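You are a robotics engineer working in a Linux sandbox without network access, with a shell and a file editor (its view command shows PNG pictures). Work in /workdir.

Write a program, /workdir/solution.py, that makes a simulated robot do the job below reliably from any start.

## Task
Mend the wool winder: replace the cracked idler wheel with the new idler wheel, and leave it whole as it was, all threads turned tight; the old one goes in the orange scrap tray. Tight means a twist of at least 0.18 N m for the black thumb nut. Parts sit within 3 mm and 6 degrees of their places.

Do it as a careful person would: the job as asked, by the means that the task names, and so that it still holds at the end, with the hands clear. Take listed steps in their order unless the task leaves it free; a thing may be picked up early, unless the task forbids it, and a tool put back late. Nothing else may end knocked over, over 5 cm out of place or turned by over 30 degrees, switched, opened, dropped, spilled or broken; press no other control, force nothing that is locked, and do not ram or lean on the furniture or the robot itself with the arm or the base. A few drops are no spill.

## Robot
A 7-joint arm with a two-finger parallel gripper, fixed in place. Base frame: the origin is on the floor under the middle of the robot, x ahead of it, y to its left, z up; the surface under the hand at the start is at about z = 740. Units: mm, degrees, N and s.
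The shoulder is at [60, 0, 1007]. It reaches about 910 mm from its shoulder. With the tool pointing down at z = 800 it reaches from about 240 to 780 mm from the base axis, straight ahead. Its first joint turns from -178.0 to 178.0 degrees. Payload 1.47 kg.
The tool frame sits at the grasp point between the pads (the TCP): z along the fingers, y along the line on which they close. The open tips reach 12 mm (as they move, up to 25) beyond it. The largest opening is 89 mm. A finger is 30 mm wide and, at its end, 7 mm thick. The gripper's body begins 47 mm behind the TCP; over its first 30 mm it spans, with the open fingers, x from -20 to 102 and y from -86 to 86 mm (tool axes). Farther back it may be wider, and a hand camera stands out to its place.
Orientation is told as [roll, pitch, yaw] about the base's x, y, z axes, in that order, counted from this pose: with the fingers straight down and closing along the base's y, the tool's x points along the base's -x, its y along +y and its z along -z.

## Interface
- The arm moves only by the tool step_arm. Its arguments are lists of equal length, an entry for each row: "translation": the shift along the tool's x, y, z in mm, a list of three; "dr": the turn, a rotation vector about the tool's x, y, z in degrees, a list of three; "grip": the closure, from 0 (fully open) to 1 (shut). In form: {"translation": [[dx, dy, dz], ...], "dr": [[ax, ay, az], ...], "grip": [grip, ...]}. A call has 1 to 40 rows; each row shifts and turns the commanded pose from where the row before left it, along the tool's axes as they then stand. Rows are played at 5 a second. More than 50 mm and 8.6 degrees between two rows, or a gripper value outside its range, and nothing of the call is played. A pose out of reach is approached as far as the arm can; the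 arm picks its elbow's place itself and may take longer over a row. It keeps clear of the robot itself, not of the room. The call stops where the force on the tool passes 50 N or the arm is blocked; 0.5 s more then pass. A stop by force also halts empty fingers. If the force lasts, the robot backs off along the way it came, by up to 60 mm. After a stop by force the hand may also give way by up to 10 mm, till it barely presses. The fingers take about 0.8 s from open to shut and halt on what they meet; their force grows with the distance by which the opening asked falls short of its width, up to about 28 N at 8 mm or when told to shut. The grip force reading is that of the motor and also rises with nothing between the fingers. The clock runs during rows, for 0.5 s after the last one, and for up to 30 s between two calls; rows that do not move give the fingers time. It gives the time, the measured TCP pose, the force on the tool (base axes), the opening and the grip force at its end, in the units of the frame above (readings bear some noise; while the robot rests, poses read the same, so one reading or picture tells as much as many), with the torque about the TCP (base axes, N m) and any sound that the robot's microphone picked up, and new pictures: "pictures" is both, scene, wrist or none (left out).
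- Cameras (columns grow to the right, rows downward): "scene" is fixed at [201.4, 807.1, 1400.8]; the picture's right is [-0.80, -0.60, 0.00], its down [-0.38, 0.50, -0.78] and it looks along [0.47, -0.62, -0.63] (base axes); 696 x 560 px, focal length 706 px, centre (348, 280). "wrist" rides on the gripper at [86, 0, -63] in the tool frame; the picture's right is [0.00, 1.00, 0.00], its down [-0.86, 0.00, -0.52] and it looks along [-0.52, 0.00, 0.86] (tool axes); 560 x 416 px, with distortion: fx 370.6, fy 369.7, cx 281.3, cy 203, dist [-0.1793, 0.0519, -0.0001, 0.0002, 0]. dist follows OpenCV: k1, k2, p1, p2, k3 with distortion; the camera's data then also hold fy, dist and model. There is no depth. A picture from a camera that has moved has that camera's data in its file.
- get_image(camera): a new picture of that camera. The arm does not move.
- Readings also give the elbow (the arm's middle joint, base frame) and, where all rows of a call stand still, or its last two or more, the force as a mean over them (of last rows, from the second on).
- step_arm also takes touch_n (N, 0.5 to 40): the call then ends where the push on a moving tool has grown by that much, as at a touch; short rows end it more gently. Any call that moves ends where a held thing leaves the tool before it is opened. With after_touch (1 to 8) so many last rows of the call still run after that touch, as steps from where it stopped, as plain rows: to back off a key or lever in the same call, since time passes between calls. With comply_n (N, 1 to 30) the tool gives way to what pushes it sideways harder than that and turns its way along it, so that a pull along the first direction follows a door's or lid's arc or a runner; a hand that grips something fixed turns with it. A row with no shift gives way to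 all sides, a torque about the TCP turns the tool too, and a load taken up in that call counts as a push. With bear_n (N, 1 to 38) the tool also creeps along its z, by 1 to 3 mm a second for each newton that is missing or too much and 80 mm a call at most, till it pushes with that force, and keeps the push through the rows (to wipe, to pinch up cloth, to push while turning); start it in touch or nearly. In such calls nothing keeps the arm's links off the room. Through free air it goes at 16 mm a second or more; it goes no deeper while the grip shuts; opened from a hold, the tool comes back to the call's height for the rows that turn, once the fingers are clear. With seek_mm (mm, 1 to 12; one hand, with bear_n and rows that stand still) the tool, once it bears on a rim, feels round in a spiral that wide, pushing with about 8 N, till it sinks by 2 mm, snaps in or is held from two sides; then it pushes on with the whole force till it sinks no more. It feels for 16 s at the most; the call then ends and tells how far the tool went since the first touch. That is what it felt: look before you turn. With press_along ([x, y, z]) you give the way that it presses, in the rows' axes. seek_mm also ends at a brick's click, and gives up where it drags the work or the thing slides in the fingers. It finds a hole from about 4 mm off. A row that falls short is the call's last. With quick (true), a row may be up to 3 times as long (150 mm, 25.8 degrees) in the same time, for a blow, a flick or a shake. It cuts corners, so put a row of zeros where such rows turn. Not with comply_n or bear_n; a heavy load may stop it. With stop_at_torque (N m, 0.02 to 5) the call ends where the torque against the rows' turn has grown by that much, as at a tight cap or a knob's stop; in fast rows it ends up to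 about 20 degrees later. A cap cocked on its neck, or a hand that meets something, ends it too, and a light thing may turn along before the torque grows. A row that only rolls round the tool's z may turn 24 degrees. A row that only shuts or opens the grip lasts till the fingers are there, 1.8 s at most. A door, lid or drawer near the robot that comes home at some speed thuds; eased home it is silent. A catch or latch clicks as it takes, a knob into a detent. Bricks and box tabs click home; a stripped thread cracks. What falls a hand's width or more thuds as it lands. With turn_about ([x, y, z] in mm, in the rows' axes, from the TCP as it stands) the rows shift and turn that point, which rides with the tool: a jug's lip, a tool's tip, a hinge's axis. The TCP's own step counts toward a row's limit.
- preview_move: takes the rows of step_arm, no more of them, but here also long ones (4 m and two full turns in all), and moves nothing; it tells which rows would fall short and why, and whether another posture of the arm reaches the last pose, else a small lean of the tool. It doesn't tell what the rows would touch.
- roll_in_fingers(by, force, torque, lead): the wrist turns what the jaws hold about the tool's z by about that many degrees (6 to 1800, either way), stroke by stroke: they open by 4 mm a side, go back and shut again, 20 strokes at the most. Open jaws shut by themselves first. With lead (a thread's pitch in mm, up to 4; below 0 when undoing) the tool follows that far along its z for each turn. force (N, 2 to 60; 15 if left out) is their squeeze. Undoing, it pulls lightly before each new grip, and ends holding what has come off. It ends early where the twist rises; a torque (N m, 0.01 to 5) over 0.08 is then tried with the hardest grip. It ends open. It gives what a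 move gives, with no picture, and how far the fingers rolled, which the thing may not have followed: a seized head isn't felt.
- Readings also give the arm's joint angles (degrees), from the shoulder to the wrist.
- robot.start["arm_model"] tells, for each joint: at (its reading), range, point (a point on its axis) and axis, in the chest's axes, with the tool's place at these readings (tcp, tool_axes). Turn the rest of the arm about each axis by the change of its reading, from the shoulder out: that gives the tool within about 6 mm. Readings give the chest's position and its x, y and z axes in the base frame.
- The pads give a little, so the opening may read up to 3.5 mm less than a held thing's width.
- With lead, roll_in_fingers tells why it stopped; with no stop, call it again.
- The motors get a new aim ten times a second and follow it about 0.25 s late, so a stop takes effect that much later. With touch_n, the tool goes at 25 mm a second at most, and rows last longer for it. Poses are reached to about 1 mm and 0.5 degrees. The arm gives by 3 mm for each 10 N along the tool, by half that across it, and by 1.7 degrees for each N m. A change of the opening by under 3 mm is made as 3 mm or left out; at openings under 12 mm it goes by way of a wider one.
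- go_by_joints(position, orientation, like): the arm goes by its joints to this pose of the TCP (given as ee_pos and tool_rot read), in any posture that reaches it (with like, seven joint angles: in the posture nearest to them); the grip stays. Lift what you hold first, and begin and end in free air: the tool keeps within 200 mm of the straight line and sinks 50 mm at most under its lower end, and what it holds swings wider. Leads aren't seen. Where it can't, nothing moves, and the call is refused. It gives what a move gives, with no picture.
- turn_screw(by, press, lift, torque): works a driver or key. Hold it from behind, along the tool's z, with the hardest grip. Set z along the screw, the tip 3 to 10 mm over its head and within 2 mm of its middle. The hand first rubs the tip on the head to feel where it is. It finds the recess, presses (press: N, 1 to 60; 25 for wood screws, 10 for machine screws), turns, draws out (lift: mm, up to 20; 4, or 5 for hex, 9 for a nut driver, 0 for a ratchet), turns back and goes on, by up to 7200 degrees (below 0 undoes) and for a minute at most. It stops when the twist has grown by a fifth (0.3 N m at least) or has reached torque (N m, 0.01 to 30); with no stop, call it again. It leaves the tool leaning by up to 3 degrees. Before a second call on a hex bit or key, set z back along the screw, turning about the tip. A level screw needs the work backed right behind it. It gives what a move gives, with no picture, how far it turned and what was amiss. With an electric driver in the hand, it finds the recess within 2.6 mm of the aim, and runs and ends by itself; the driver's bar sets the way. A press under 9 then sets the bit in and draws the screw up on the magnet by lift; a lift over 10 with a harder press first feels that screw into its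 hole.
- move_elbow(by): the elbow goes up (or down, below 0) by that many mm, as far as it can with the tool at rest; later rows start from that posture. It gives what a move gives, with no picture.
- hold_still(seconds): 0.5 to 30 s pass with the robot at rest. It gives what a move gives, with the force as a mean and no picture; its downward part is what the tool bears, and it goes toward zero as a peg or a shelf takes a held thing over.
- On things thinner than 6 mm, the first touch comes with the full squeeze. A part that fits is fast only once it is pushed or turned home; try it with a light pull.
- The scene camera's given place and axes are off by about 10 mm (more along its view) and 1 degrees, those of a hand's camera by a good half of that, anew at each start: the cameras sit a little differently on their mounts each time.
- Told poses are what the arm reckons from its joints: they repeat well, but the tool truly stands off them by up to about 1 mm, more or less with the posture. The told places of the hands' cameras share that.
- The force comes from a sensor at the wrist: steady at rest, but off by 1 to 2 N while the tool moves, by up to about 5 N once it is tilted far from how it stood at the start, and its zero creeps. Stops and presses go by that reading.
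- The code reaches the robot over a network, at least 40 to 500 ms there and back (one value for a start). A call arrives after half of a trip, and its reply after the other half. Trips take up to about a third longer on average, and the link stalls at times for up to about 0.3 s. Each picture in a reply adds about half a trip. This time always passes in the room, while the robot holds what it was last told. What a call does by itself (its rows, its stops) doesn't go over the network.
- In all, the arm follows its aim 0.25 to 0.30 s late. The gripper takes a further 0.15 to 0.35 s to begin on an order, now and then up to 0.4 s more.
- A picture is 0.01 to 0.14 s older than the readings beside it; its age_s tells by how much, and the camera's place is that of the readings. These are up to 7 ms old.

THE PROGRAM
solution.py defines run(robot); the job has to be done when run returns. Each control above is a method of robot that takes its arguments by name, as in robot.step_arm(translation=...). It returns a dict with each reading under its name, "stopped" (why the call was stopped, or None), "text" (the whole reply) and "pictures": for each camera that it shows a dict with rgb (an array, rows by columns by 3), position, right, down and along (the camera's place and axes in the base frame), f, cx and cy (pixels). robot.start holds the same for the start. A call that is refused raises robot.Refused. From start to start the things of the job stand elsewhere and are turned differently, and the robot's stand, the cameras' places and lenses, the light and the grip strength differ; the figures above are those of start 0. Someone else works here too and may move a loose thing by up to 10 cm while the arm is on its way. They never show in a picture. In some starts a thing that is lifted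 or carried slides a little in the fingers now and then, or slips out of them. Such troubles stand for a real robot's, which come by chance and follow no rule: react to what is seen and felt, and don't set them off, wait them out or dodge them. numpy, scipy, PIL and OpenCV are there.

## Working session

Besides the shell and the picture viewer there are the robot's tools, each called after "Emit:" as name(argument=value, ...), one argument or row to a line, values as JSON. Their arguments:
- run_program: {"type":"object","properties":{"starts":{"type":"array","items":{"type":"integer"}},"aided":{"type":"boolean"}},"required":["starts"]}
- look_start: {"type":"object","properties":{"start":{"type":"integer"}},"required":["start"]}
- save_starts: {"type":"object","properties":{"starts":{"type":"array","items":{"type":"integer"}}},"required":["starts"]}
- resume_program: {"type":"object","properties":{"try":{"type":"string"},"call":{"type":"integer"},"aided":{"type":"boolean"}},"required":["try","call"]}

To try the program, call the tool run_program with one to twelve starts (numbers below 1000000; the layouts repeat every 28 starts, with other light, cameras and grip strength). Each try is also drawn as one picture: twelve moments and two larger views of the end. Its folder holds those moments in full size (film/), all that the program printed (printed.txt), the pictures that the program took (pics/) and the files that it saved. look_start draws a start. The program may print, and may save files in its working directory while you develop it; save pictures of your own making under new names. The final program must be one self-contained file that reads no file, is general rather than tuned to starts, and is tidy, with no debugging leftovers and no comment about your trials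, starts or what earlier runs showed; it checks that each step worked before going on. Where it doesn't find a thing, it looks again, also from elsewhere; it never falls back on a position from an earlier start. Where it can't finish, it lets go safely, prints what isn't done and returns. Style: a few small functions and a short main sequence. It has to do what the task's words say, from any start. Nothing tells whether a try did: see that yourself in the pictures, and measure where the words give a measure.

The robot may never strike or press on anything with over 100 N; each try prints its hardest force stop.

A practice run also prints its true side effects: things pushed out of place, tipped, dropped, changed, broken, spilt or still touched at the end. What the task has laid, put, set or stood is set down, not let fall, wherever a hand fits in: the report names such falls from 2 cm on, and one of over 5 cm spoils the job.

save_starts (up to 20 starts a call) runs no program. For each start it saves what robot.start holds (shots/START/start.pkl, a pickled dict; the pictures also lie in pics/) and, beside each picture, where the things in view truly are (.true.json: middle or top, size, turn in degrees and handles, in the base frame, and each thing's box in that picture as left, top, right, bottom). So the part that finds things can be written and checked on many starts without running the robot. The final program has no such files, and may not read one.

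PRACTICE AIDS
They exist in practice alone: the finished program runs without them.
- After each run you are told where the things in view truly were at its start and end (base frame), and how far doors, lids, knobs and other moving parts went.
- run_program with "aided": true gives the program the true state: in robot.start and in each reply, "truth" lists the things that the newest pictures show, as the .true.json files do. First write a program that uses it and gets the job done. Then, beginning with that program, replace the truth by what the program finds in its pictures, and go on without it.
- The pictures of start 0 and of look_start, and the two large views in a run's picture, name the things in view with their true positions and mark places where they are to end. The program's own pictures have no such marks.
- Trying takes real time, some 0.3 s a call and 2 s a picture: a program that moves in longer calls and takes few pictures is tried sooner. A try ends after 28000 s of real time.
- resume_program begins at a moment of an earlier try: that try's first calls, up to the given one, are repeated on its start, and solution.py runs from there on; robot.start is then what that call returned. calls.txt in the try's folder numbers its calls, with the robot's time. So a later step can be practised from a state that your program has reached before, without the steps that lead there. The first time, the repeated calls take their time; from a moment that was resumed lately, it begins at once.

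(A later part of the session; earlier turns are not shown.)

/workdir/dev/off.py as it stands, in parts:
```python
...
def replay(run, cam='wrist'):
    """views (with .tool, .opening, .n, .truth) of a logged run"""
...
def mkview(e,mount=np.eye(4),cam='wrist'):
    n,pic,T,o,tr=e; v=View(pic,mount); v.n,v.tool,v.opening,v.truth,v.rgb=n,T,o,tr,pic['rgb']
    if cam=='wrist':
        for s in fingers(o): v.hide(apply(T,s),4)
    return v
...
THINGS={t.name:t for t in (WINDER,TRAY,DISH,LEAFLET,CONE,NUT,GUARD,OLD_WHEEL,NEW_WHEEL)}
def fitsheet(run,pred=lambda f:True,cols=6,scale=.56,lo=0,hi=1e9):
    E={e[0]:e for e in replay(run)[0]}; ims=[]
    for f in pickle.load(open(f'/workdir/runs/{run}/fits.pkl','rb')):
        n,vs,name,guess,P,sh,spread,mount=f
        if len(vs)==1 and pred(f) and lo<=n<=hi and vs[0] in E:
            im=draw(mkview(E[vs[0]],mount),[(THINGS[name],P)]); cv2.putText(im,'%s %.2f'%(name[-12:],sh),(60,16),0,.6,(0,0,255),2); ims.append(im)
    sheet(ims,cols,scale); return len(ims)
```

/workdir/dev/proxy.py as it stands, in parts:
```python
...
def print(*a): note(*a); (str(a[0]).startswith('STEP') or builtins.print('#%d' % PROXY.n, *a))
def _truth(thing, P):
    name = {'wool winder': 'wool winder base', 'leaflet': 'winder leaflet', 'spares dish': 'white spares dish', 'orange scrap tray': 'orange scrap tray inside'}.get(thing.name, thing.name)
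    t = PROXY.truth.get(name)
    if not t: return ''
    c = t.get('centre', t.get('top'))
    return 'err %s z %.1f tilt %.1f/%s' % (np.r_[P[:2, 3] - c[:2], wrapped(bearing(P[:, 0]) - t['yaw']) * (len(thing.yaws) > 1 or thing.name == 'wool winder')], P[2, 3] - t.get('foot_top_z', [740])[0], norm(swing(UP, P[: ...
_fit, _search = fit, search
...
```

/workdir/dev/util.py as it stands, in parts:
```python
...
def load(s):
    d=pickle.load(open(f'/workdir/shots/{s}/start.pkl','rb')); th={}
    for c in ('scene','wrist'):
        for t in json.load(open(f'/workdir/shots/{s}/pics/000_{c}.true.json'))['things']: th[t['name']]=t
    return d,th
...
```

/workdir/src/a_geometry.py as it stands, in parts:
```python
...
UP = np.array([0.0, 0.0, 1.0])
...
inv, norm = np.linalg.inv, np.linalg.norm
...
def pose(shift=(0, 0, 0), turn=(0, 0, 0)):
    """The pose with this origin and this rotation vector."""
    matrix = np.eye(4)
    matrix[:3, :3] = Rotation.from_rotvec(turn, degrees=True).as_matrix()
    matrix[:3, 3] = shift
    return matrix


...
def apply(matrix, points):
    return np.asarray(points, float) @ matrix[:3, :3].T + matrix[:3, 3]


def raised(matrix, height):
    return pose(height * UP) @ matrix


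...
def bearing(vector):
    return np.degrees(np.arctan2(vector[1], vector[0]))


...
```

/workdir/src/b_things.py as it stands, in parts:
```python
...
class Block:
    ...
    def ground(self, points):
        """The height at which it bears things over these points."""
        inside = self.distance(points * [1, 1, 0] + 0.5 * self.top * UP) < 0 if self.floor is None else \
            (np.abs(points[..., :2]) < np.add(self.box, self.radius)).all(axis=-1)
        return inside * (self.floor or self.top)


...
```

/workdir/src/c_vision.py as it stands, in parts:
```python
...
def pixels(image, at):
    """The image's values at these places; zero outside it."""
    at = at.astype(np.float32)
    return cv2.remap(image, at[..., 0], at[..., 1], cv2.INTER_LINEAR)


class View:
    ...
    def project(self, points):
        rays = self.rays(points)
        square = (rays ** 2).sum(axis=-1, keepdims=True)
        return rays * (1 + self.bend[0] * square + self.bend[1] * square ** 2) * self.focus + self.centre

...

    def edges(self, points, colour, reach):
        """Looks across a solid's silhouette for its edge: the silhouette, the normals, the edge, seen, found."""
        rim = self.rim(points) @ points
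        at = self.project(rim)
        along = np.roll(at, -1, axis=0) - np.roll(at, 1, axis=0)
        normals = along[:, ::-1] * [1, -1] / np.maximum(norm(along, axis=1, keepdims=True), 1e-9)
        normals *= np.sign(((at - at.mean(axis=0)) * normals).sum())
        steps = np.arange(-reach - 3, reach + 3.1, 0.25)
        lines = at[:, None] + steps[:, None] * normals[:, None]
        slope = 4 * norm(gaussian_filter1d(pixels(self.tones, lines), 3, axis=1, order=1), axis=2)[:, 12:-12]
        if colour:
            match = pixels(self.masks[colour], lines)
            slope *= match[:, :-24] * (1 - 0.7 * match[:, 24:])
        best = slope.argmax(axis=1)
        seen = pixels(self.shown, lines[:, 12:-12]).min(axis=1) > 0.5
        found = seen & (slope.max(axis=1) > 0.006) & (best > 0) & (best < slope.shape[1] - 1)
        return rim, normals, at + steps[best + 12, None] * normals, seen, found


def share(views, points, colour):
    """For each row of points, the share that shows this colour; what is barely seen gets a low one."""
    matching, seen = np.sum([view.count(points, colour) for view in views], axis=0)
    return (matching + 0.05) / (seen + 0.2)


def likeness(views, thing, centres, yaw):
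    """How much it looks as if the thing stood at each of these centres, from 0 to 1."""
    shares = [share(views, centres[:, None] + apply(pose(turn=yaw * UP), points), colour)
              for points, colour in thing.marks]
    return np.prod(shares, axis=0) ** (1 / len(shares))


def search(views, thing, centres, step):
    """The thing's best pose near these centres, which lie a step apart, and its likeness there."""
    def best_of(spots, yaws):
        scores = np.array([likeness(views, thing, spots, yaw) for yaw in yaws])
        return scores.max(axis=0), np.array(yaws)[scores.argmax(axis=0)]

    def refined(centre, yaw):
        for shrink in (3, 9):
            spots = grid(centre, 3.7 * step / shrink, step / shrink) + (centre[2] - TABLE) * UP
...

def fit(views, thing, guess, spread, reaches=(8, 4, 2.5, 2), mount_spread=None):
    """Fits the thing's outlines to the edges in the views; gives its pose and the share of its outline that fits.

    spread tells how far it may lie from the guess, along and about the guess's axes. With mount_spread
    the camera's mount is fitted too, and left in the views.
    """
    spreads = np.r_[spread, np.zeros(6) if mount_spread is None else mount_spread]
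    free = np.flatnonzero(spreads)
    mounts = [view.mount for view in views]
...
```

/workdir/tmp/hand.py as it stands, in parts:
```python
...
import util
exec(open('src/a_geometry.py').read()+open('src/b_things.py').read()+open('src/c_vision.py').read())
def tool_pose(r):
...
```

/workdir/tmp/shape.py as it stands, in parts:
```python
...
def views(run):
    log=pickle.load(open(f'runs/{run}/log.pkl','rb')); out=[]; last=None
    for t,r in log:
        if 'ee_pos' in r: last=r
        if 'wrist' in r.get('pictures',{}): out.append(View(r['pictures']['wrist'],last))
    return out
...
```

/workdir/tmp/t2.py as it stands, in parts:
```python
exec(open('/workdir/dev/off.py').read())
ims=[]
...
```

View /workdir/tmp/a.png

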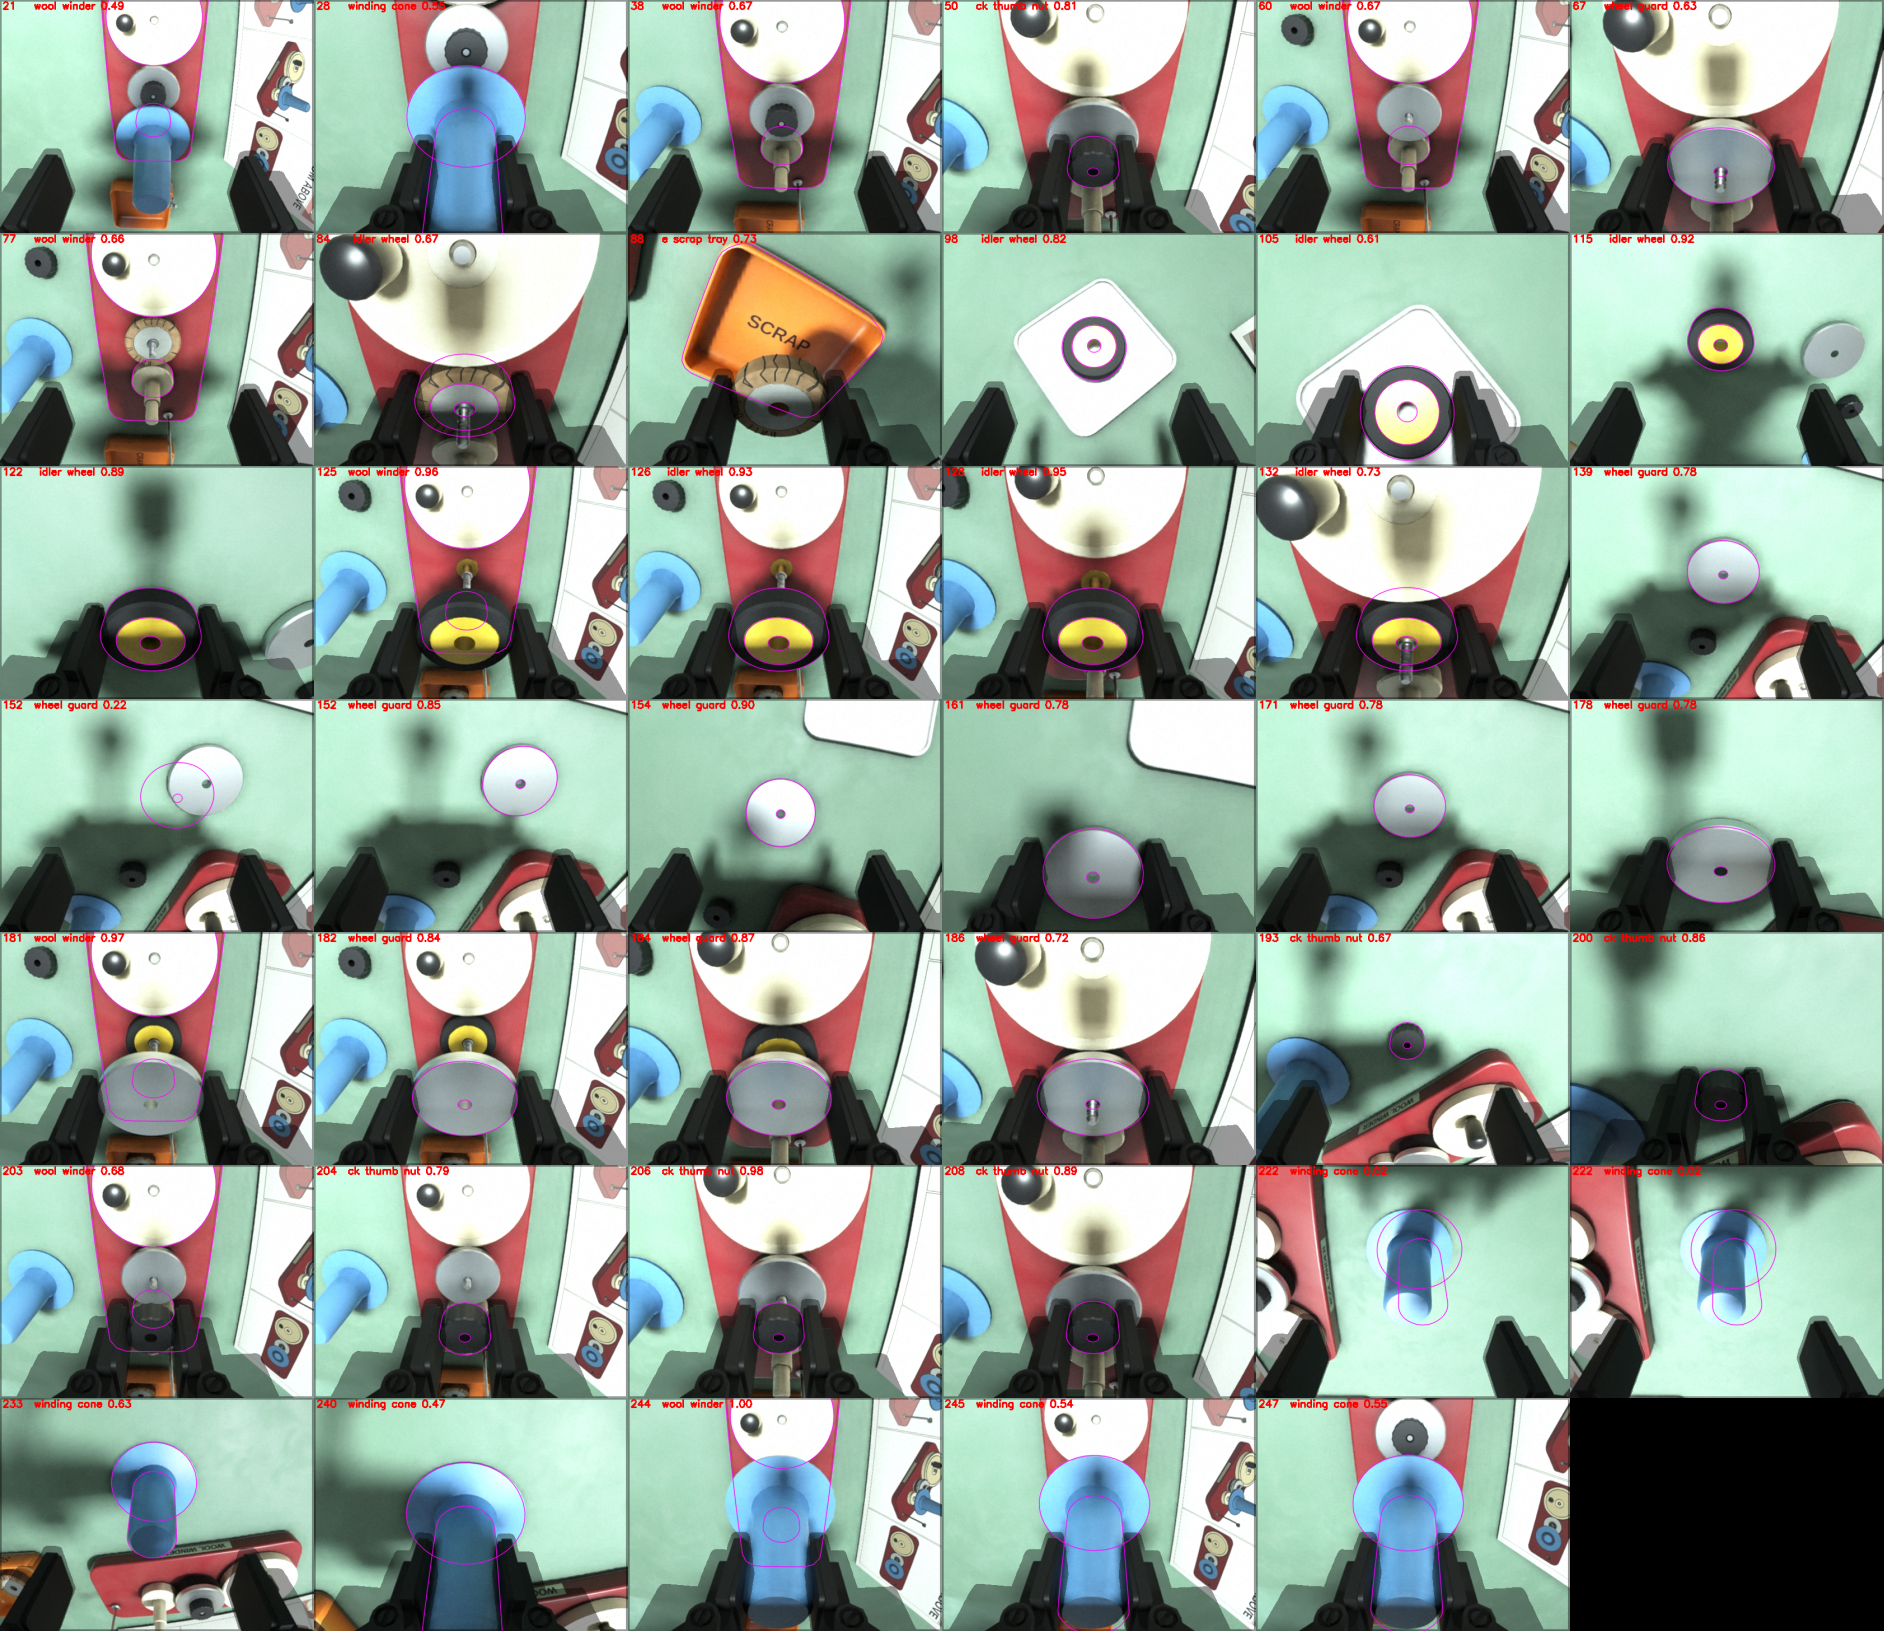

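```bash
cd /workdir && python3 - <<'E'
p='src/c_vision.py'; s=open(p).read()
old=s[s.index('    def edges('):s.index('def share(')]
s=s.replace(old,'''    def edges(self, points, colour, reach):
        """Looks for a solid's edge within reach of its silhouette."""
        rim = self.rim(points) @ points
        at = self.project(rim)
        along = np.roll(at, -1, axis=0) - np.roll(at, 1, axis=0)
        normals = along[:, ::-1] * [1, -1] / np.maximum(norm(along, axis=1, keepdims=True), 1e-9)
        normals *= np.sign(((at - at.mean(axis=0)) * normals).sum())
        reach = min(reach, 0.3 * np.ptp(rim, axis=0).max()) * self.focus[0] / norm(rim - self.told[:3, 3], axis=1).mean()
        reach = max(round(reach), 2)
        steps = np.arange(-reach - 3, reach + 3.1, 0.25)
        lines = at[:, None] + steps[:, None] * normals[:, None]
        shown = pixels(self.shown, lines[:, 12:-12])
        slope = 4 * norm(gaussian_filter1d(pixels(self.tones, lines), 3, axis=1, order=1), axis=2)[:, 12:-12] * shown
        due = shown[:, 4 * reach] > 0.5
        if colour:
            match = pixels(self.masks[colour], lines)
            slope *= match[:, :-24] * (1 - 0.7 * match[:, 24:])
            due &= match[:, 4 * reach:4 * reach + 25].min(axis=1) < 0.7
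        best = slope.argmax(axis=1)
        found = (slope.max(axis=1) > 0.006) & (best > 0) & (best < 8 * reach) & (shown[:, 4 * reach] > 0.5)
        edge = at + steps[best + 12, None] * normals
        return Sighting(self, rim[found], normals[found], edge[found], reach, due[found], due.sum())


@dataclass
class Sighting:
    """Points of a silhouette and the edges found for them; due are those that colour sets off from their ground."""
    view: View
    rim: np.ndarray
    normals: np.ndarray
    edge: np.ndarray
    reach: int
    due: np.ndarray
    all_due: int

    def misses(self, move):
        return ((self.view.project(apply(move, self.rim)) - self.edge) * self.normals).sum(axis=1)


''')
old=s[s.index('def fit('):]
s=s.replace(old,'''def fit(views, thing, guess, spread, reach, mount_spread=(0,) * 6):
    """Fits the thing's outlines to the edges in the views; gives its pose and the share of its outlines that fits.

    spread tells how far it may lie from the guess, along and about the guess's axes. With mount_spread
    the camera's mount is fitted too, and left in the views.
    """
    spreads = np.r_[spread, mount_spread]
    free, mount = np.flatnonzero(spreads), views[0].mount

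    def placed(values):
        change = np.zeros(12)
        change[free] = values * spreads[free]
        for view in views if any(mount_spread) else []:
            view.mount = mount @ pose(change[6:9], change[9:])
        return guess @ pose(change[:3], change[3:6])

    def misses(values):
        move = placed(values) @ inv(current)
        return np.concatenate([4 * sighting.misses(move) / sighting.reach for sighting in sightings] + [values])

    values = np.zeros(len(free))
    for band in np.geomspace(reach, 0.9, 3 if reach < 6 else 5):
        current = placed(values)
        sightings = [view.edges(apply(current, points), colour, band)
                     for points, colour in thing.outlines for view in views]
        values = least_squares(misses, values, loss="cauchy", max_nfev=10).x
    place = placed(values)
    fitting = [np.abs(sighting.misses(place @ inv(current))) < 1.3 for sighting in sightings]
    tally = np.array([(good.sum(), sighting.all_due + (good & ~sighting.due).sum())
                      for good, sighting in zip(fitting, sightings)]).reshape(len(thing.outlines), -1, 2).sum(axis=1)
    good, due = tally.T
    return place, np.prod(((good + 2) / (due + 4)) ** (due / max(due.sum(), 1))) * min(due.sum() / 40, 1)


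''')
open(p,'w').write(s)
E
cat > tmp/t3.py <<'E'
exec(open('/workdir/dev/off.py').read())
NAMES={'wool winder':'wool winder base','orange scrap tray':'orange scrap tray inside'}
rng=np.random.default_rng(0)
for run in sys.argv[1:]:
    E={e[0]:e for e in replay(run)[0]}; done=set()
    for n,vs,name,guess,P,sh,spread,mount in pickle.load(open(f'runs/{run}/fits.pkl','rb')):
        if len(vs)!=1 or vs[0] in done or vs[0] not in E: continue
        done.add(vs[0]); v=mkview(E[vs[0]],mount); th=THINGS[name]; t=v.truth[NAMES.get(name,name)]; c=t.get('centre',t.get('top'))
        T=pose([c[0],c[1],t.get('foot_top_z',[740])[0]],(t['yaw'] if len(th.yaws)>1 else bearing(v.tool[:,1])-90)*UP)
        if spread[0]==10:
            out=[]
            for a in (0,90,180,270):
                G=T@pose(apply(pose(turn=a*UP),(10,0,0)),rng.normal()*4*UP*(len(th.yaws)>1)); Q,f=fit([v],th,G,(10,10,0,0,0,6*(len(th.yaws)>1)),14); out.append('%s %.2f'%((inv(T)@Q)[:2,3],f))
            Q,f=fit([v],th,T,(10,10,0,0,0,6*(len(th.yaws)>1)),4)
            print(run,vs[0],name[-10:],'look',(inv(T)@Q)[:2,3],'%.2f'%f,'like %.2f'%likeness([v],th,Q[None,:3,3],bearing(Q[:,0]))[0],'|',*out)
        elif spread[2]:
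            R=[fit([v],th,raised(guess,-d),(0,.5,5,0,0,0),4) for d in (0,5,10,15,20)]
            print(run,vs[0],name[-10:],'hand true dz %.1f'%(T[2,3]-guess[2,3]),*['%.1f/%.2f'%(Q[2,3]-guess[2,3],f) for Q,f in R])
E
python3 tmp/t3.py 011_start0 011_start27 011_start15
```

```text
011_start0 21 ool winder look [0.1 0.2] 0.20 like 0.69 | [0.1 0.2] 0.20 [0.1 0.2] 0.20 [0.1 0.2] 0.20 [0.1 0.2] 0.20
011_start0 38 ool winder look [0.4 0.1] 0.84 like 0.78 | [0.4 0.1] 0.85 [0.4 0.1] 0.85 [0.4 0.1] 0.84 [0.4 0.1] 0.84
011_start0 60 ool winder look [0.3 0.4] 0.86 like 0.77 | [0.3 0.4] 0.86 [0.3 0.4] 0.86 [0.3 0.5] 0.86 [0.3 0.4] 0.86
011_start0 77 ool winder look [0.4 0.6] 0.71 like 0.78 | [0.4 0.6] 0.72 [0.4 0.6] 0.72 [0.4 0.6] 0.71 [0.4 0.6] 0.72
011_start0 87 scrap tray look [-0.3 -1.8] 0.70 like 0.63 | [-0.4 -1.8] 0.70 [-0.3 -1.8] 0.70 [-0.3 -1.8] 0.70 [-0.3 -1.8] 0.70
011_start0 97 dler wheel look [ 0.3 -0.5] 0.96 like 0.86 | [ 0.3 -0.5] 0.96 [-1.9 11.8] 0.19 [-9.5  3.4] 0.14 [ 0.3 -0.5] 0.96
011_start0 114 dler wheel look [ 0.7 -0.2] 0.97 like 0.87 | [ 0.7 -0.2] 0.97 [ 0.7 -0.2] 0.97 [ 0.7 -0.2] 0.97 [ 0.7 -0.2] 0.97
011_start0 124 ool winder look [0.6 0.1] 0.57 like 0.59 | [0.6 0.1] 0.58 [0.6 0.1] 0.58 [0.6 0.1] 0.58 [0.6 0.1] 0.58
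011_start0 125 dler wheel hand true dz -0.1 -0.3/0.89 -0.3/0.87 -10.7/0.25 -15.4/0.17 -16.2/0.16
011_start0 127 dler wheel hand true dz -0.6 -0.5/0.87 -0.5/0.88 -11.0/0.20 -16.2/0.16 -15.8/0.17
011_start0 145 dler wheel look [ 0.8 -0.5] 0.97 like 0.87 | [ 0.8 -0.5] 0.97 [ 0.8 -0.5] 0.97 [-10.8   3.8] 0.21 [ 0.8 -0.5] 0.97
011_start0 155 ool winder look [0.6 0.3] 0.53 like 0.59 | [0.6 0.3] 0.52 [0.6 0.4] 0.54 [-12.7   0.2] 0.39 [-12.8   0.2] 0.40
011_start0 156 dler wheel hand true dz 0.6 0.6/0.97 0.6/0.97 -10.0/0.22 -14.7/0.16 -18.5/0.15
011_start0 158 dler wheel hand true dz -0.0 -0.2/0.93 -0.2/0.93 -10.3/0.23 -14.9/0.16 -15.2/0.23
011_start0 160 dler wheel hand true dz -0.1 -0.4/0.66 -0.4/0.70 -9.1/0.24 -15.6/0.22 -15.6/0.24
011_start0 167 heel guard look [1.1 0.3] 0.86 like 0.87 | [8.  1.4] 0.37 [-0.9 11. ] 0.33 [-10.3  -2.3] 0.32 [  0.3 -11.3] 0.34
011_start0 177 ool winder look [0.5 0.3] 0.80 like 0.52 | [0.5 0.3] 0.80 [0.5 0.3] 0.80 [0.5 0.3] 0.80 [-8.7  0.3] 0.50
011_start0 178 heel guard hand true dz 0.3 0.5/0.89 -7.0/0.51 -7.1/0.49 -14.6/0.29 -19.7/0.38
011_start0 180 heel guard hand true dz 0.3 0.1/0.95 -7.3/0.46 -7.4/0.42 -14.8/0.40 -20.8/0.34
011_start0 182 heel guard hand true dz -0.5 0.0/0.76 -5.7/0.41 -7.3/0.44 -12.6/0.46 -18.9/0.38
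011_start0 189  thumb nut look [1.1 0.4] 0.88 like 0.85 | [11.  -0.6] 0.43 [-0.7 11.2] 0.32 [-10.9   0.4] 0.31 [  1.6 -10.5] 0.42
011_start0 199 ool winder look [0.3 0.3] 0.83 like 0.66 | [0.4 0.3] 0.82 [0.4 0.3] 0.82 [0.4 0.3] 0.81 [0.4 0.3] 0.83
011_start0 212 ool winder look [0.4 0.3] 0.83 like 0.67 | [0.4 0.3] 0.84 [0.4 0.3] 0.83 [0.4 0.3] 0.85 [0.4 0.3] 0.85
011_start0 213  thumb nut hand true dz 0.2 -0.2/0.93 -6.3/0.43 -11.3/0.58 -15.4/0.32 -17.1/0.49
011_start0 215  thumb nut hand true dz 0.6 0.2/0.96 -5.7/0.48 -10.9/0.59 -16.9/0.62 -19.0/0.59
011_start0 217  thumb nut hand true dz -0.6 -0.3/0.95 -3.0/0.54 -10.9/0.38 -13.4/0.57 -19.4/0.54
011_start0 230 nding cone look [1.4 0.5] 0.95 like 0.85 | [1.4 0.5] 0.94 [1.4 0.5] 0.95 [1.4 0.5] 0.95 [1.4 0.5] 0.94
011_start0 232 nding cone look [ 1.2 -0. ] 0.87 like 0.79 | [ 1.2 -0. ] 0.87 [ 1.2 -0. ] 0.87 [ 1.2 -0. ] 0.87 [ 1.2 -0. ] 0.86
011_start0 243 ool winder look [0.4 0.1] 0.15 like 0.46 | [0.4 0. ] 0.15 [-13.7  -2.9] 0.05 [ 0.4 -0. ] 0.15 [0.4 0. ] 0.15
011_start0 256 ool winder look [ 0.4 -0. ] 0.15 like 0.47 | [ 0.3 -0. ] 0.15 [ 0.3 -0. ] 0.15 [ 0.3 -0. ] 0.15 [ 0.3 -0. ] 0.15
011_start0 257 nding cone hand true dz -1.2 -2.6/0.68 -3.3/0.54 -4.1/0.63 -15.1/0.28 -17.8/0.29
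011_start0 259 nding cone hand true dz 0.1 -1.8/0.71 -3.1/0.54 -3.4/0.70 -15.3/0.32 -16.7/0.34
011_start0 263 nding cone hand true dz -1.3 -2.3/0.66 -2.2/0.64 -2.0/0.65 -15.9/0.28 -16.4/0.29
011_start27 21 ool winder look [ 0.3 -0.2] 0.18 like 0.68 | [ 0.3 -0.2] 0.18 [ 0.3 -0.1] 0.18 [ 0.3 -0.2] 0.18 [ 0.3 -0.2] 0.18
011_start27 38 ool winder look [0.2 0.2] 0.80 like 0.77 | [0.2 0.2] 0.80 [0.2 0.2] 0.78 [0.2 0.2] 0.80 [0.2 0.2] 0.78
011_start27 60 ool winder look [ 0.4 -0. ] 0.81 like 0.78 | [ 0.4 -0. ] 0.78 [ 0.4 -0. ] 0.80 [ 0.4 -0. ] 0.77 [ 0.4 -0. ] 0.78
011_start27 77 ool winder look [ 0.5 -0. ] 0.62 like 0.77 | [ 0.5 -0. ] 0.62 [ 0.5 -0. ] 0.62 [ 0.5 -0. ] 0.62 [ 0.5 -0. ] 0.62
011_start27 88 scrap tray look [ 3.  -2.3] 0.57 like 0.65 | [ 3.  -2.3] 0.60 [ 3.  -2.3] 0.57 [ 3.  -2.3] 0.58 [ 3.  -2.3] 0.57
011_start27 98 dler wheel look [ 0.5 -0.2] 0.86 like 0.66 | [ 0.5 -0.2] 0.87 [ 0.5 -0.2] 0.87 [ 0.5 -0.2] 0.87 [ 0.5 -0.2] 0.87
011_start27 115 dler wheel look [ 1.2 -0.5] 0.93 like 0.87 | [ 1.2 -0.5] 0.93 [ 1.2 -0.5] 0.93 [ 1.2 -0.5] 0.93 [ 1.2 -0.5] 0.93
011_start27 125 ool winder look [0.6 0.1] 0.47 like 0.52 | [0.6 0.2] 0.48 [0.6 0.1] 0.50 [ 0.6 -0.1] 0.50 [0.6 0.1] 0.50
011_start27 126 dler wheel hand true dz -0.5 -0.1/0.95 -0.1/0.94 -10.0/0.23 -14.5/0.17 -24.1/0.14
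011_start27 128 dler wheel hand true dz 0.1 0.2/0.92 0.2/0.92 -9.6/0.19 -14.0/0.15 -25.0/0.17
011_start27 132 dler wheel hand true dz -0.3 -0.5/0.69 -0.5/0.67 -9.0/0.17 -14.3/0.17 -23.5/0.19
011_start27 139 heel guard look [ 0.5 -0.2] 0.84 like 0.85 | [ 7.7 -0.1] 0.24 [1.6 6.8] 0.31 [ 0.5 -0.2] 0.82 [ 3.1 -6.8] 0.35
011_start27 152 heel guard look [ 0.7 -0.3] 0.93 like 0.85 | [7.  2.5] 0.19 [ 0.7 -0.3] 0.92 [ 0.7 -0.3] 0.90 [ 0.7 -0.3] 0.89
011_start27 154 heel guard look [ 0.3 -0.3] 0.88 like 0.86 | [11.5 -1.2] 0.27 [ 0.3 -0.3] 0.87 [ 0.3 -0.3] 0.86 [ 0.7 -7.1] 0.28
011_start27 171 heel guard look [ 0.9 -0.5] 0.82 like 0.87 | [7.6 0.9] 0.33 [1.1 6.4] 0.35 [-5.2 -1.5] 0.19 [-1.5 -9.1] 0.23
011_start27 181 ool winder look [0.4 0.1] 0.74 like 0.50 | [ 0.4 -0.5] 0.72 [0.4 0.1] 0.73 [ 0.4 -0.4] 0.75 [0.4 0. ] 0.74
011_start27 182 heel guard hand true dz -0.4 0.6/0.87 -6.5/0.28 -6.5/0.30 -16.0/0.25 -19.5/0.31
011_start27 184 heel guard hand true dz -0.3 0.2/0.95 -7.0/0.28 -7.1/0.31 -14.0/0.30 -20.3/0.28
011_start27 186 heel guard hand true dz -0.3 0.7/0.65 -1.6/0.34 -8.5/0.27 -14.2/0.24 -19.0/0.31
011_start27 193  thumb nut look [0.5 0.3] 0.62 like 0.69 | [10.5  0.2] 0.28 [ 2.1 11. ] 0.27 [-10.4   1.3] 0.24 [  0.8 -10.6] 0.27
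011_start27 203 ool winder look [ 0.6 -0.3] 0.73 like 0.67 | [ 0.6 -0.3] 0.71 [ 0.6 -0.3] 0.72 [ 0.6 -0.4] 0.72 [ 0.6 -0.4] 0.71
011_start27 204  thumb nut hand true dz 0.3 0.5/0.84 -5.1/0.46 -10.3/0.50 -15.9/0.59 -17.7/0.30
011_start27 206  thumb nut hand true dz 0.2 0.6/0.93 -4.9/0.45 -10.5/0.65 -16.8/0.44 -17.0/0.48
011_start27 208  thumb nut hand true dz -0.6 0.3/0.95 -4.2/0.39 -11.2/0.44 -12.9/0.54 -17.3/0.56
011_start27 222 nding cone look [ 0.6 -0.1] 0.60 like 0.65 | [ 0.6 -0.1] 0.60 [ 0.6 -0.1] 0.58 [ 0.6 -0.1] 0.60 [ 0.6 -0.1] 0.61
011_start27 233 nding cone look [ 1.  -0.1] 0.87 like 0.77 | [ 1.  -0.1] 0.85 [ 1.  -0.1] 0.85 [ 1.  -0.1] 0.84 [ 1.  -0.1] 0.85
011_start27 244 ool winder look [ 0.6 -0.5] 0.13 like 0.42 | [0.3 6.2] 0.17 [0.3 6.2] 0.17 [ 0.6 -0.6] 0.13 [ 0.6 -0.6] 0.13
011_start27 245 nding cone hand true dz -15.0 -15.0/0.66 -15.0/0.66 -15.0/0.66 -15.1/0.66 -15.1/0.66
011_start27 247 nding cone hand true dz -15.4 -14.9/0.62 -14.9/0.62 -14.8/0.62 -14.9/0.62 -14.9/0.62
011_start27 265 nding cone look [0.6 0.1] 0.75 like 0.79 | [0.6 0.1] 0.75 [0.6 0.1] 0.75 [0.6 0.1] 0.75 [0.6 0.1] 0.75
011_start27 275 ool winder look [ 0.5 -0.9] 0.14 like 0.40 | [ 0.5 -0.9] 0.14 [ 0.6 -0.9] 0.14 [ 0.5 -0.9] 0.14 [ 0.5 -0.9] 0.14
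011_start27 276 nding cone hand true dz -0.6 -1.9/0.50 -2.0/0.50 -2.0/0.50 -16.2/0.13 -16.6/0.16
011_start27 278 nding cone hand true dz -0.2 -2.5/0.65 -3.2/0.59 -3.5/0.54 -14.6/0.24 -17.8/0.26
011_start27 280 nding cone hand true dz -0.2 -0.5/0.43 -0.5/0.44 -0.4/0.45 -15.0/0.24 -15.9/0.26
011_start15 20 ool winder look [-0.7  0.4] 0.20 like 0.67 | [-0.7  0.5] 0.20 [-0.7  0.5] 0.20 [-0.7  0.5] 0.20 [-0.7  0.5] 0.20
011_start15 22 ool winder look [-0.8  0.1] 0.58 like 0.62 | [-0.8  0.1] 0.58 [-0.8  0.1] 0.58 [-0.8  0.1] 0.57 [-0.8  0.1] 0.58
011_start15 24 ool winder look [-0.7  0.5] 0.20 like 0.67 | [-0.8  0.5] 0.20 [-0.7  0.5] 0.20 [-0.7  0.5] 0.20 [-0.7  0.5] 0.20
011_start15 43 ool winder look [-0.3  0.5] 0.89 like 0.72 | [-0.3  0.5] 0.89 [-0.3  0.5] 0.89 [-0.3  0.5] 0.90 [-0.3  0.5] 0.89
011_start15 69 ool winder look [-0.4  0.3] 0.87 like 0.73 | [-0.4  0.3] 0.85 [-0.5  0.3] 0.87 [-0.4  0.3] 0.86 [-0.4  0.3] 0.87
```

```bash
cd /workdir && ls src dev runs tmp | head -120 && wc -l src/* && cat src/a_geometry.py src/b_things.py
```

```text
dev:
base.py
build.sh
common.py
e1.py
e2.py
e3.py
e4.py
e5.py
e6.py
e7.py
e8.py
mont.py
off.py
proxy.py
show.py
util.py
x1.py

runs:
003_start0
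004_start0
005_start0
006_start0
007_start0
008_start0
009_start0
010_start11
010_start14
010_start15
010_start19
010_start2
010_start22
010_start23
010_start27
010_start3
010_start32
010_start38
010_start7
011_start0
011_start15
011_start27

src:
a_geometry.py
b_things.py
c_vision.py
d_arm.py
e_bench.py
f_job.py

tmp:
a.png
cls.py
col.py
geo.py
hand.py
leaf.pkl
lf.py
m0.npy
m_scene0.png
m_scene1.png
m_scene2.png
m_wrist0.png
m_wrist1.png
m_wrist2.png
mont.py
shape.py
t1.py
t2.py
t3.py
tab.py
truth.txt
   62 src/a_geometry.py
  137 src/b_things.py
  202 src/c_vision.py
  148 src/d_arm.py
  167 src/e_bench.py
  213 src/f_job.py
  929 total
"""Mends the wool winder: takes off cone, thumb nut and guard, swaps the idler wheel and builds it up again.

Lengths are in mm, angles in degrees, and poses are 4 x 4 matrices in the base frame.
"""
from dataclasses import dataclass
from itertools import product

import cv2
import numpy as np
from scipy.ndimage import gaussian_filter1d
from scipy.optimize import least_squares
from scipy.spatial.transform import Rotation

TABLE = 740.0
UP = np.array([0.0, 0.0, 1.0])
FINGERS_DOWN = np.diag([-1.0, 1.0, -1.0, 1.0])
inv, norm = np.linalg.inv, np.linalg.norm


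# ------------------------------------------------------------------ poses

def pose(shift=(0, 0, 0), turn=(0, 0, 0)):
    """The pose with this origin and this rotation vector."""
    matrix = np.eye(4)
    matrix[:3, :3] = Rotation.from_rotvec(turn, degrees=True).as_matrix()
    matrix[:3, 3] = shift
    return matrix


def turn_of(matrix):
    return Rotation.from_matrix(matrix[:3, :3]).as_rotvec(degrees=True)


def apply(matrix, points):
    return np.asarray(points, float) @ matrix[:3, :3].T + matrix[:3, 3]


def raised(matrix, height):
    return pose(height * UP) @ matrix


def wrapped(angle):
    return (angle + 180) % 360 - 180


def bearing(vector):
    return np.degrees(np.arctan2(vector[1], vector[0]))


def swing(start, end):
    """The rotation vector that takes one unit vector to another by the shortest way."""
    axis = np.cross(start, end)
    return axis / max(norm(axis), 1e-9) * np.degrees(np.arctan2(norm(axis), start @ end))


def grid(centre, reach, step):
    """The table points within reach of a centre."""
    ticks = np.arange(-(reach // step), reach // step + 1) * step
    offsets = np.array([(x, y, 0.0) for x in ticks for y in ticks])
    return offsets[norm(offsets, axis=1) <= reach] + [centre[0], centre[1], TABLE]


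# ------------------------------------------------------------------ the things of the job

def rings(*profile, box=(0, 0), x=0.0, count=48):
    """Points on rings (radius, height), drawn round a rectangle of these half sides that is centred at x."""
    angles = (np.arange(count) + 0.5) * 2 * np.pi / count
    out = np.stack([np.cos(angles), np.sin(angles)], axis=1)
    middle = np.sign(out) * box + [x, 0]
    return np.concatenate([np.c_[middle + radius * out, np.full(count, height)] for radius, height in profile])


def strip(*corners, count=8):
    """Points along the lines from corner to corner."""
    return np.concatenate([np.linspace(a, b, count) for a, b in zip(corners, corners[1:])])


def frame(half_x, half_y, height):
    return strip(*[(half_x * x, half_y * y, height) for x, y in ((1, 1), (-1, 1), (-1, -1), (1, -1), (1, 1))])


def marks(*profile, x=0.0):
    return rings(*profile, x=x, count=12)


@dataclass
class Block:
    """An upright prism with round corners; with a floor it is an open dish."""
    radius: float
    top: float
    centre: tuple = (0, 0)
    box: tuple = (0, 0)
    floor: float = None

    def distance(self, points):
        corner = np.abs(points[..., :2] - self.centre) - self.box
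        side = norm(np.maximum(corner, 0), axis=-1) + np.minimum(corner.max(axis=-1), 0) - self.radius
        height = points[..., 2]
        above = np.maximum(height - self.top, -height)
        solid = np.hypot(np.maximum(side, 0), np.maximum(above, 0)) + np.minimum(np.maximum(side, above), 0)
        return solid if self.floor is None else np.maximum(solid, -side - 5)

    def ground(self, points):
        """The height at which it bears things over these points."""
        inside = self.distance(points * [1, 1, 0] + 0.5 * self.top * UP) < 0 if self.floor is None else \
            (np.abs(points[..., :2]) < np.add(self.box, self.radius)).all(axis=-1)
        return inside * (self.floor or self.top)


class Easel:
    """The leaflet's leaning board and its foot, with a margin all round."""

    @staticmethod
    def distance(points):
        x, y, z = np.moveaxis(points, -1, 0)
        return np.max([np.abs(x) - 210, 0.451 * z - 0.892 * (y + 97), y + 0.2 * z - 97, z - 265], axis=0) - 10


@dataclass(eq=False)
class Thing:
    """Marks (points, colour) serve the search, outlines (points, colour) the exact fit, blocks the planning."""
    name: str
    marks: list
    outlines: list
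    blocks: list
    yaws: range = range(1)
    step: float = 6


@dataclass(eq=False)
class Part(Thing):
    """A round part with its origin in its foot."""
    radius: float = 0
    height: float = 0
    width: float = 0      # where it is gripped
    tips: float = 0       # height of the fingertips over its foot
    seat: tuple = ()      # place of its foot on the winder
    post: float = 58      # height of the post that it goes on


def wheel(name, hub, tyre):
    return Part(name,
                [(marks((9, 14), (14, 14)), hub), (marks((22, 14)), tyre), (marks((17.5, 14)), "edge")],
                [(rings((17.6, 14)), hub), (rings((5.4, 14)), None), (rings((26, 1.5), (26, 12.5)), tyre)],
                [Block(26, 14)], radius=26, height=14, width=52, tips=2.5, seat=(0, 0, 23))


CRANK_X, SPINDLE_X = -74.5, 48.5
WINDER = Thing(
    "wool winder",
    [(np.r_[strip((-30, 47, 21), (115, 47, 21)), strip((-30, -47, 21), (115, -47, 21)),
            strip((115, -35, 21), (115, 35, 21), count=4)], "red"),
     (marks((15, 37), (38, 37), x=CRANK_X), "pale"), (frame(150, 76, 0), "green")],
    [(rings((22.5, 0), (22.5, 20), (21.5, 21), box=(107.2, 33.2)), "red"),
     (rings((48, 23), (48, 36.2), x=CRANK_X), "pale"), (rings((22, 23), (22, 35), x=SPINDLE_X), "plain")],
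    [Block(22, 21, box=(108, 34)), Block(48, 37, (CRANK_X, 0)), Block(22, 35, (SPINDLE_X, 0)),
     Block(8, 87, (SPINDLE_X, 0)), Block(4, 58), Block(12, 103, (112, 22)), Block(38, 65, (CRANK_X, 0))],
    yaws=range(0, 360, 15), step=20)
TRAY = Thing(
    "orange scrap tray",
    [(frame(55, 45, 25), "orange"), (frame(35, 30, 10), "orange"), (frame(85, 75, 10), "green")],
    [(rings((13, 0), (13, 30), box=(51.5, 41.5)), "orange")],
    [Block(13, 30, box=(52, 42), floor=4)], yaws=range(0, 180, 15), step=16)
DISH = Thing(
    "spares dish",
    [(frame(44, 44, 4), "pale"), (frame(68, 68, 0), "green")],
    [(rings((16, 0), (16, 8), box=(39, 39)), "pale")],
    [Block(16, 8, box=(39, 39), floor=4)], yaws=range(0, 90, 15), step=12)
BOARD = np.array([(-210, -97, 0), (210, -97, 0), (210, 37, 265), (-210, 37, 265)], float)
LEAFLET = Thing(
    "leaflet",
    [(strip((-195, -89, 15), (195, -89, 15), count=24), "pale"),
     (strip((-200, -112, 0), (200, -112, 0), count=24), "green"),
     (np.r_[strip((-228, -105, 0), (-228, -90, 15)), strip((228, -105, 0), (228, -90, 15))], "green"),
     (np.concatenate([strip((-190, y, 2 * y + 194), (190, y, 2 * y + 194)) for y in (-80, -50, -20, 10)]), "print"),
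     (strip(*BOARD, BOARD[0], count=12), "print")],
    [(BOARD, "paper")], [Easel], yaws=range(0, 360, 10), step=24)
CONE = Part(
    "blue winding cone",
    [(marks((32, 4)), "blue"), (marks((8, 45), (8, 85)), "blue"), (marks((52, 2)), "no blue")],
    [(rings((41.2, 0), (41.2, 4)), "blue"), (rings((19, 15), (15.5, 86), (13, 89)), "blue")],
    [Block(42, 8), Block(20, 89)], radius=42, height=89, width=36, tips=37, seat=(SPINDLE_X, 0, 66), post=87)
NUT = Part(
    "black thumb nut",
    [(marks((6, 13), (10, 13)), "black"), (marks((13.5, 13)), "edge"), (marks((24, 7)), "no black")],
    [(rings((13.5, 0), (13.5, 12.5)), "black"), (rings((3, 13)), None)],
    [Block(14, 13)], radius=14, height=13, width=27, tips=2, seat=(0, 0, 46))
GUARD = Part(
    "wheel guard",
    [(marks((12, 8), (22, 8)), "plain"), (marks((28.5, 8)), "edge"), (marks((3.6, 8)), "edge"),
     (marks((14, 8), (20, 8)), "no edge")],
    [(rings((28.2, 7.6)), "plain"), (rings((3.6, 8)), None)],
    [Block(29, 8)], radius=29, height=8, width=58, tips=1.2, seat=(0, 0, 38))
OLD_WHEEL = wheel("cracked idler wheel", "plain", "brown")
NEW_WHEEL = wheel("new idler wheel", "yellow", "black")
WHOLE_WINDER = Thing("wool winder", [], WINDER.outlines[:2] + [(CONE.outlines[0][0] + CONE.seat, "blue")], [])
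MOUNT_SPREAD = (6, 6, 8, 0.7, 0.7, 0.7)
```

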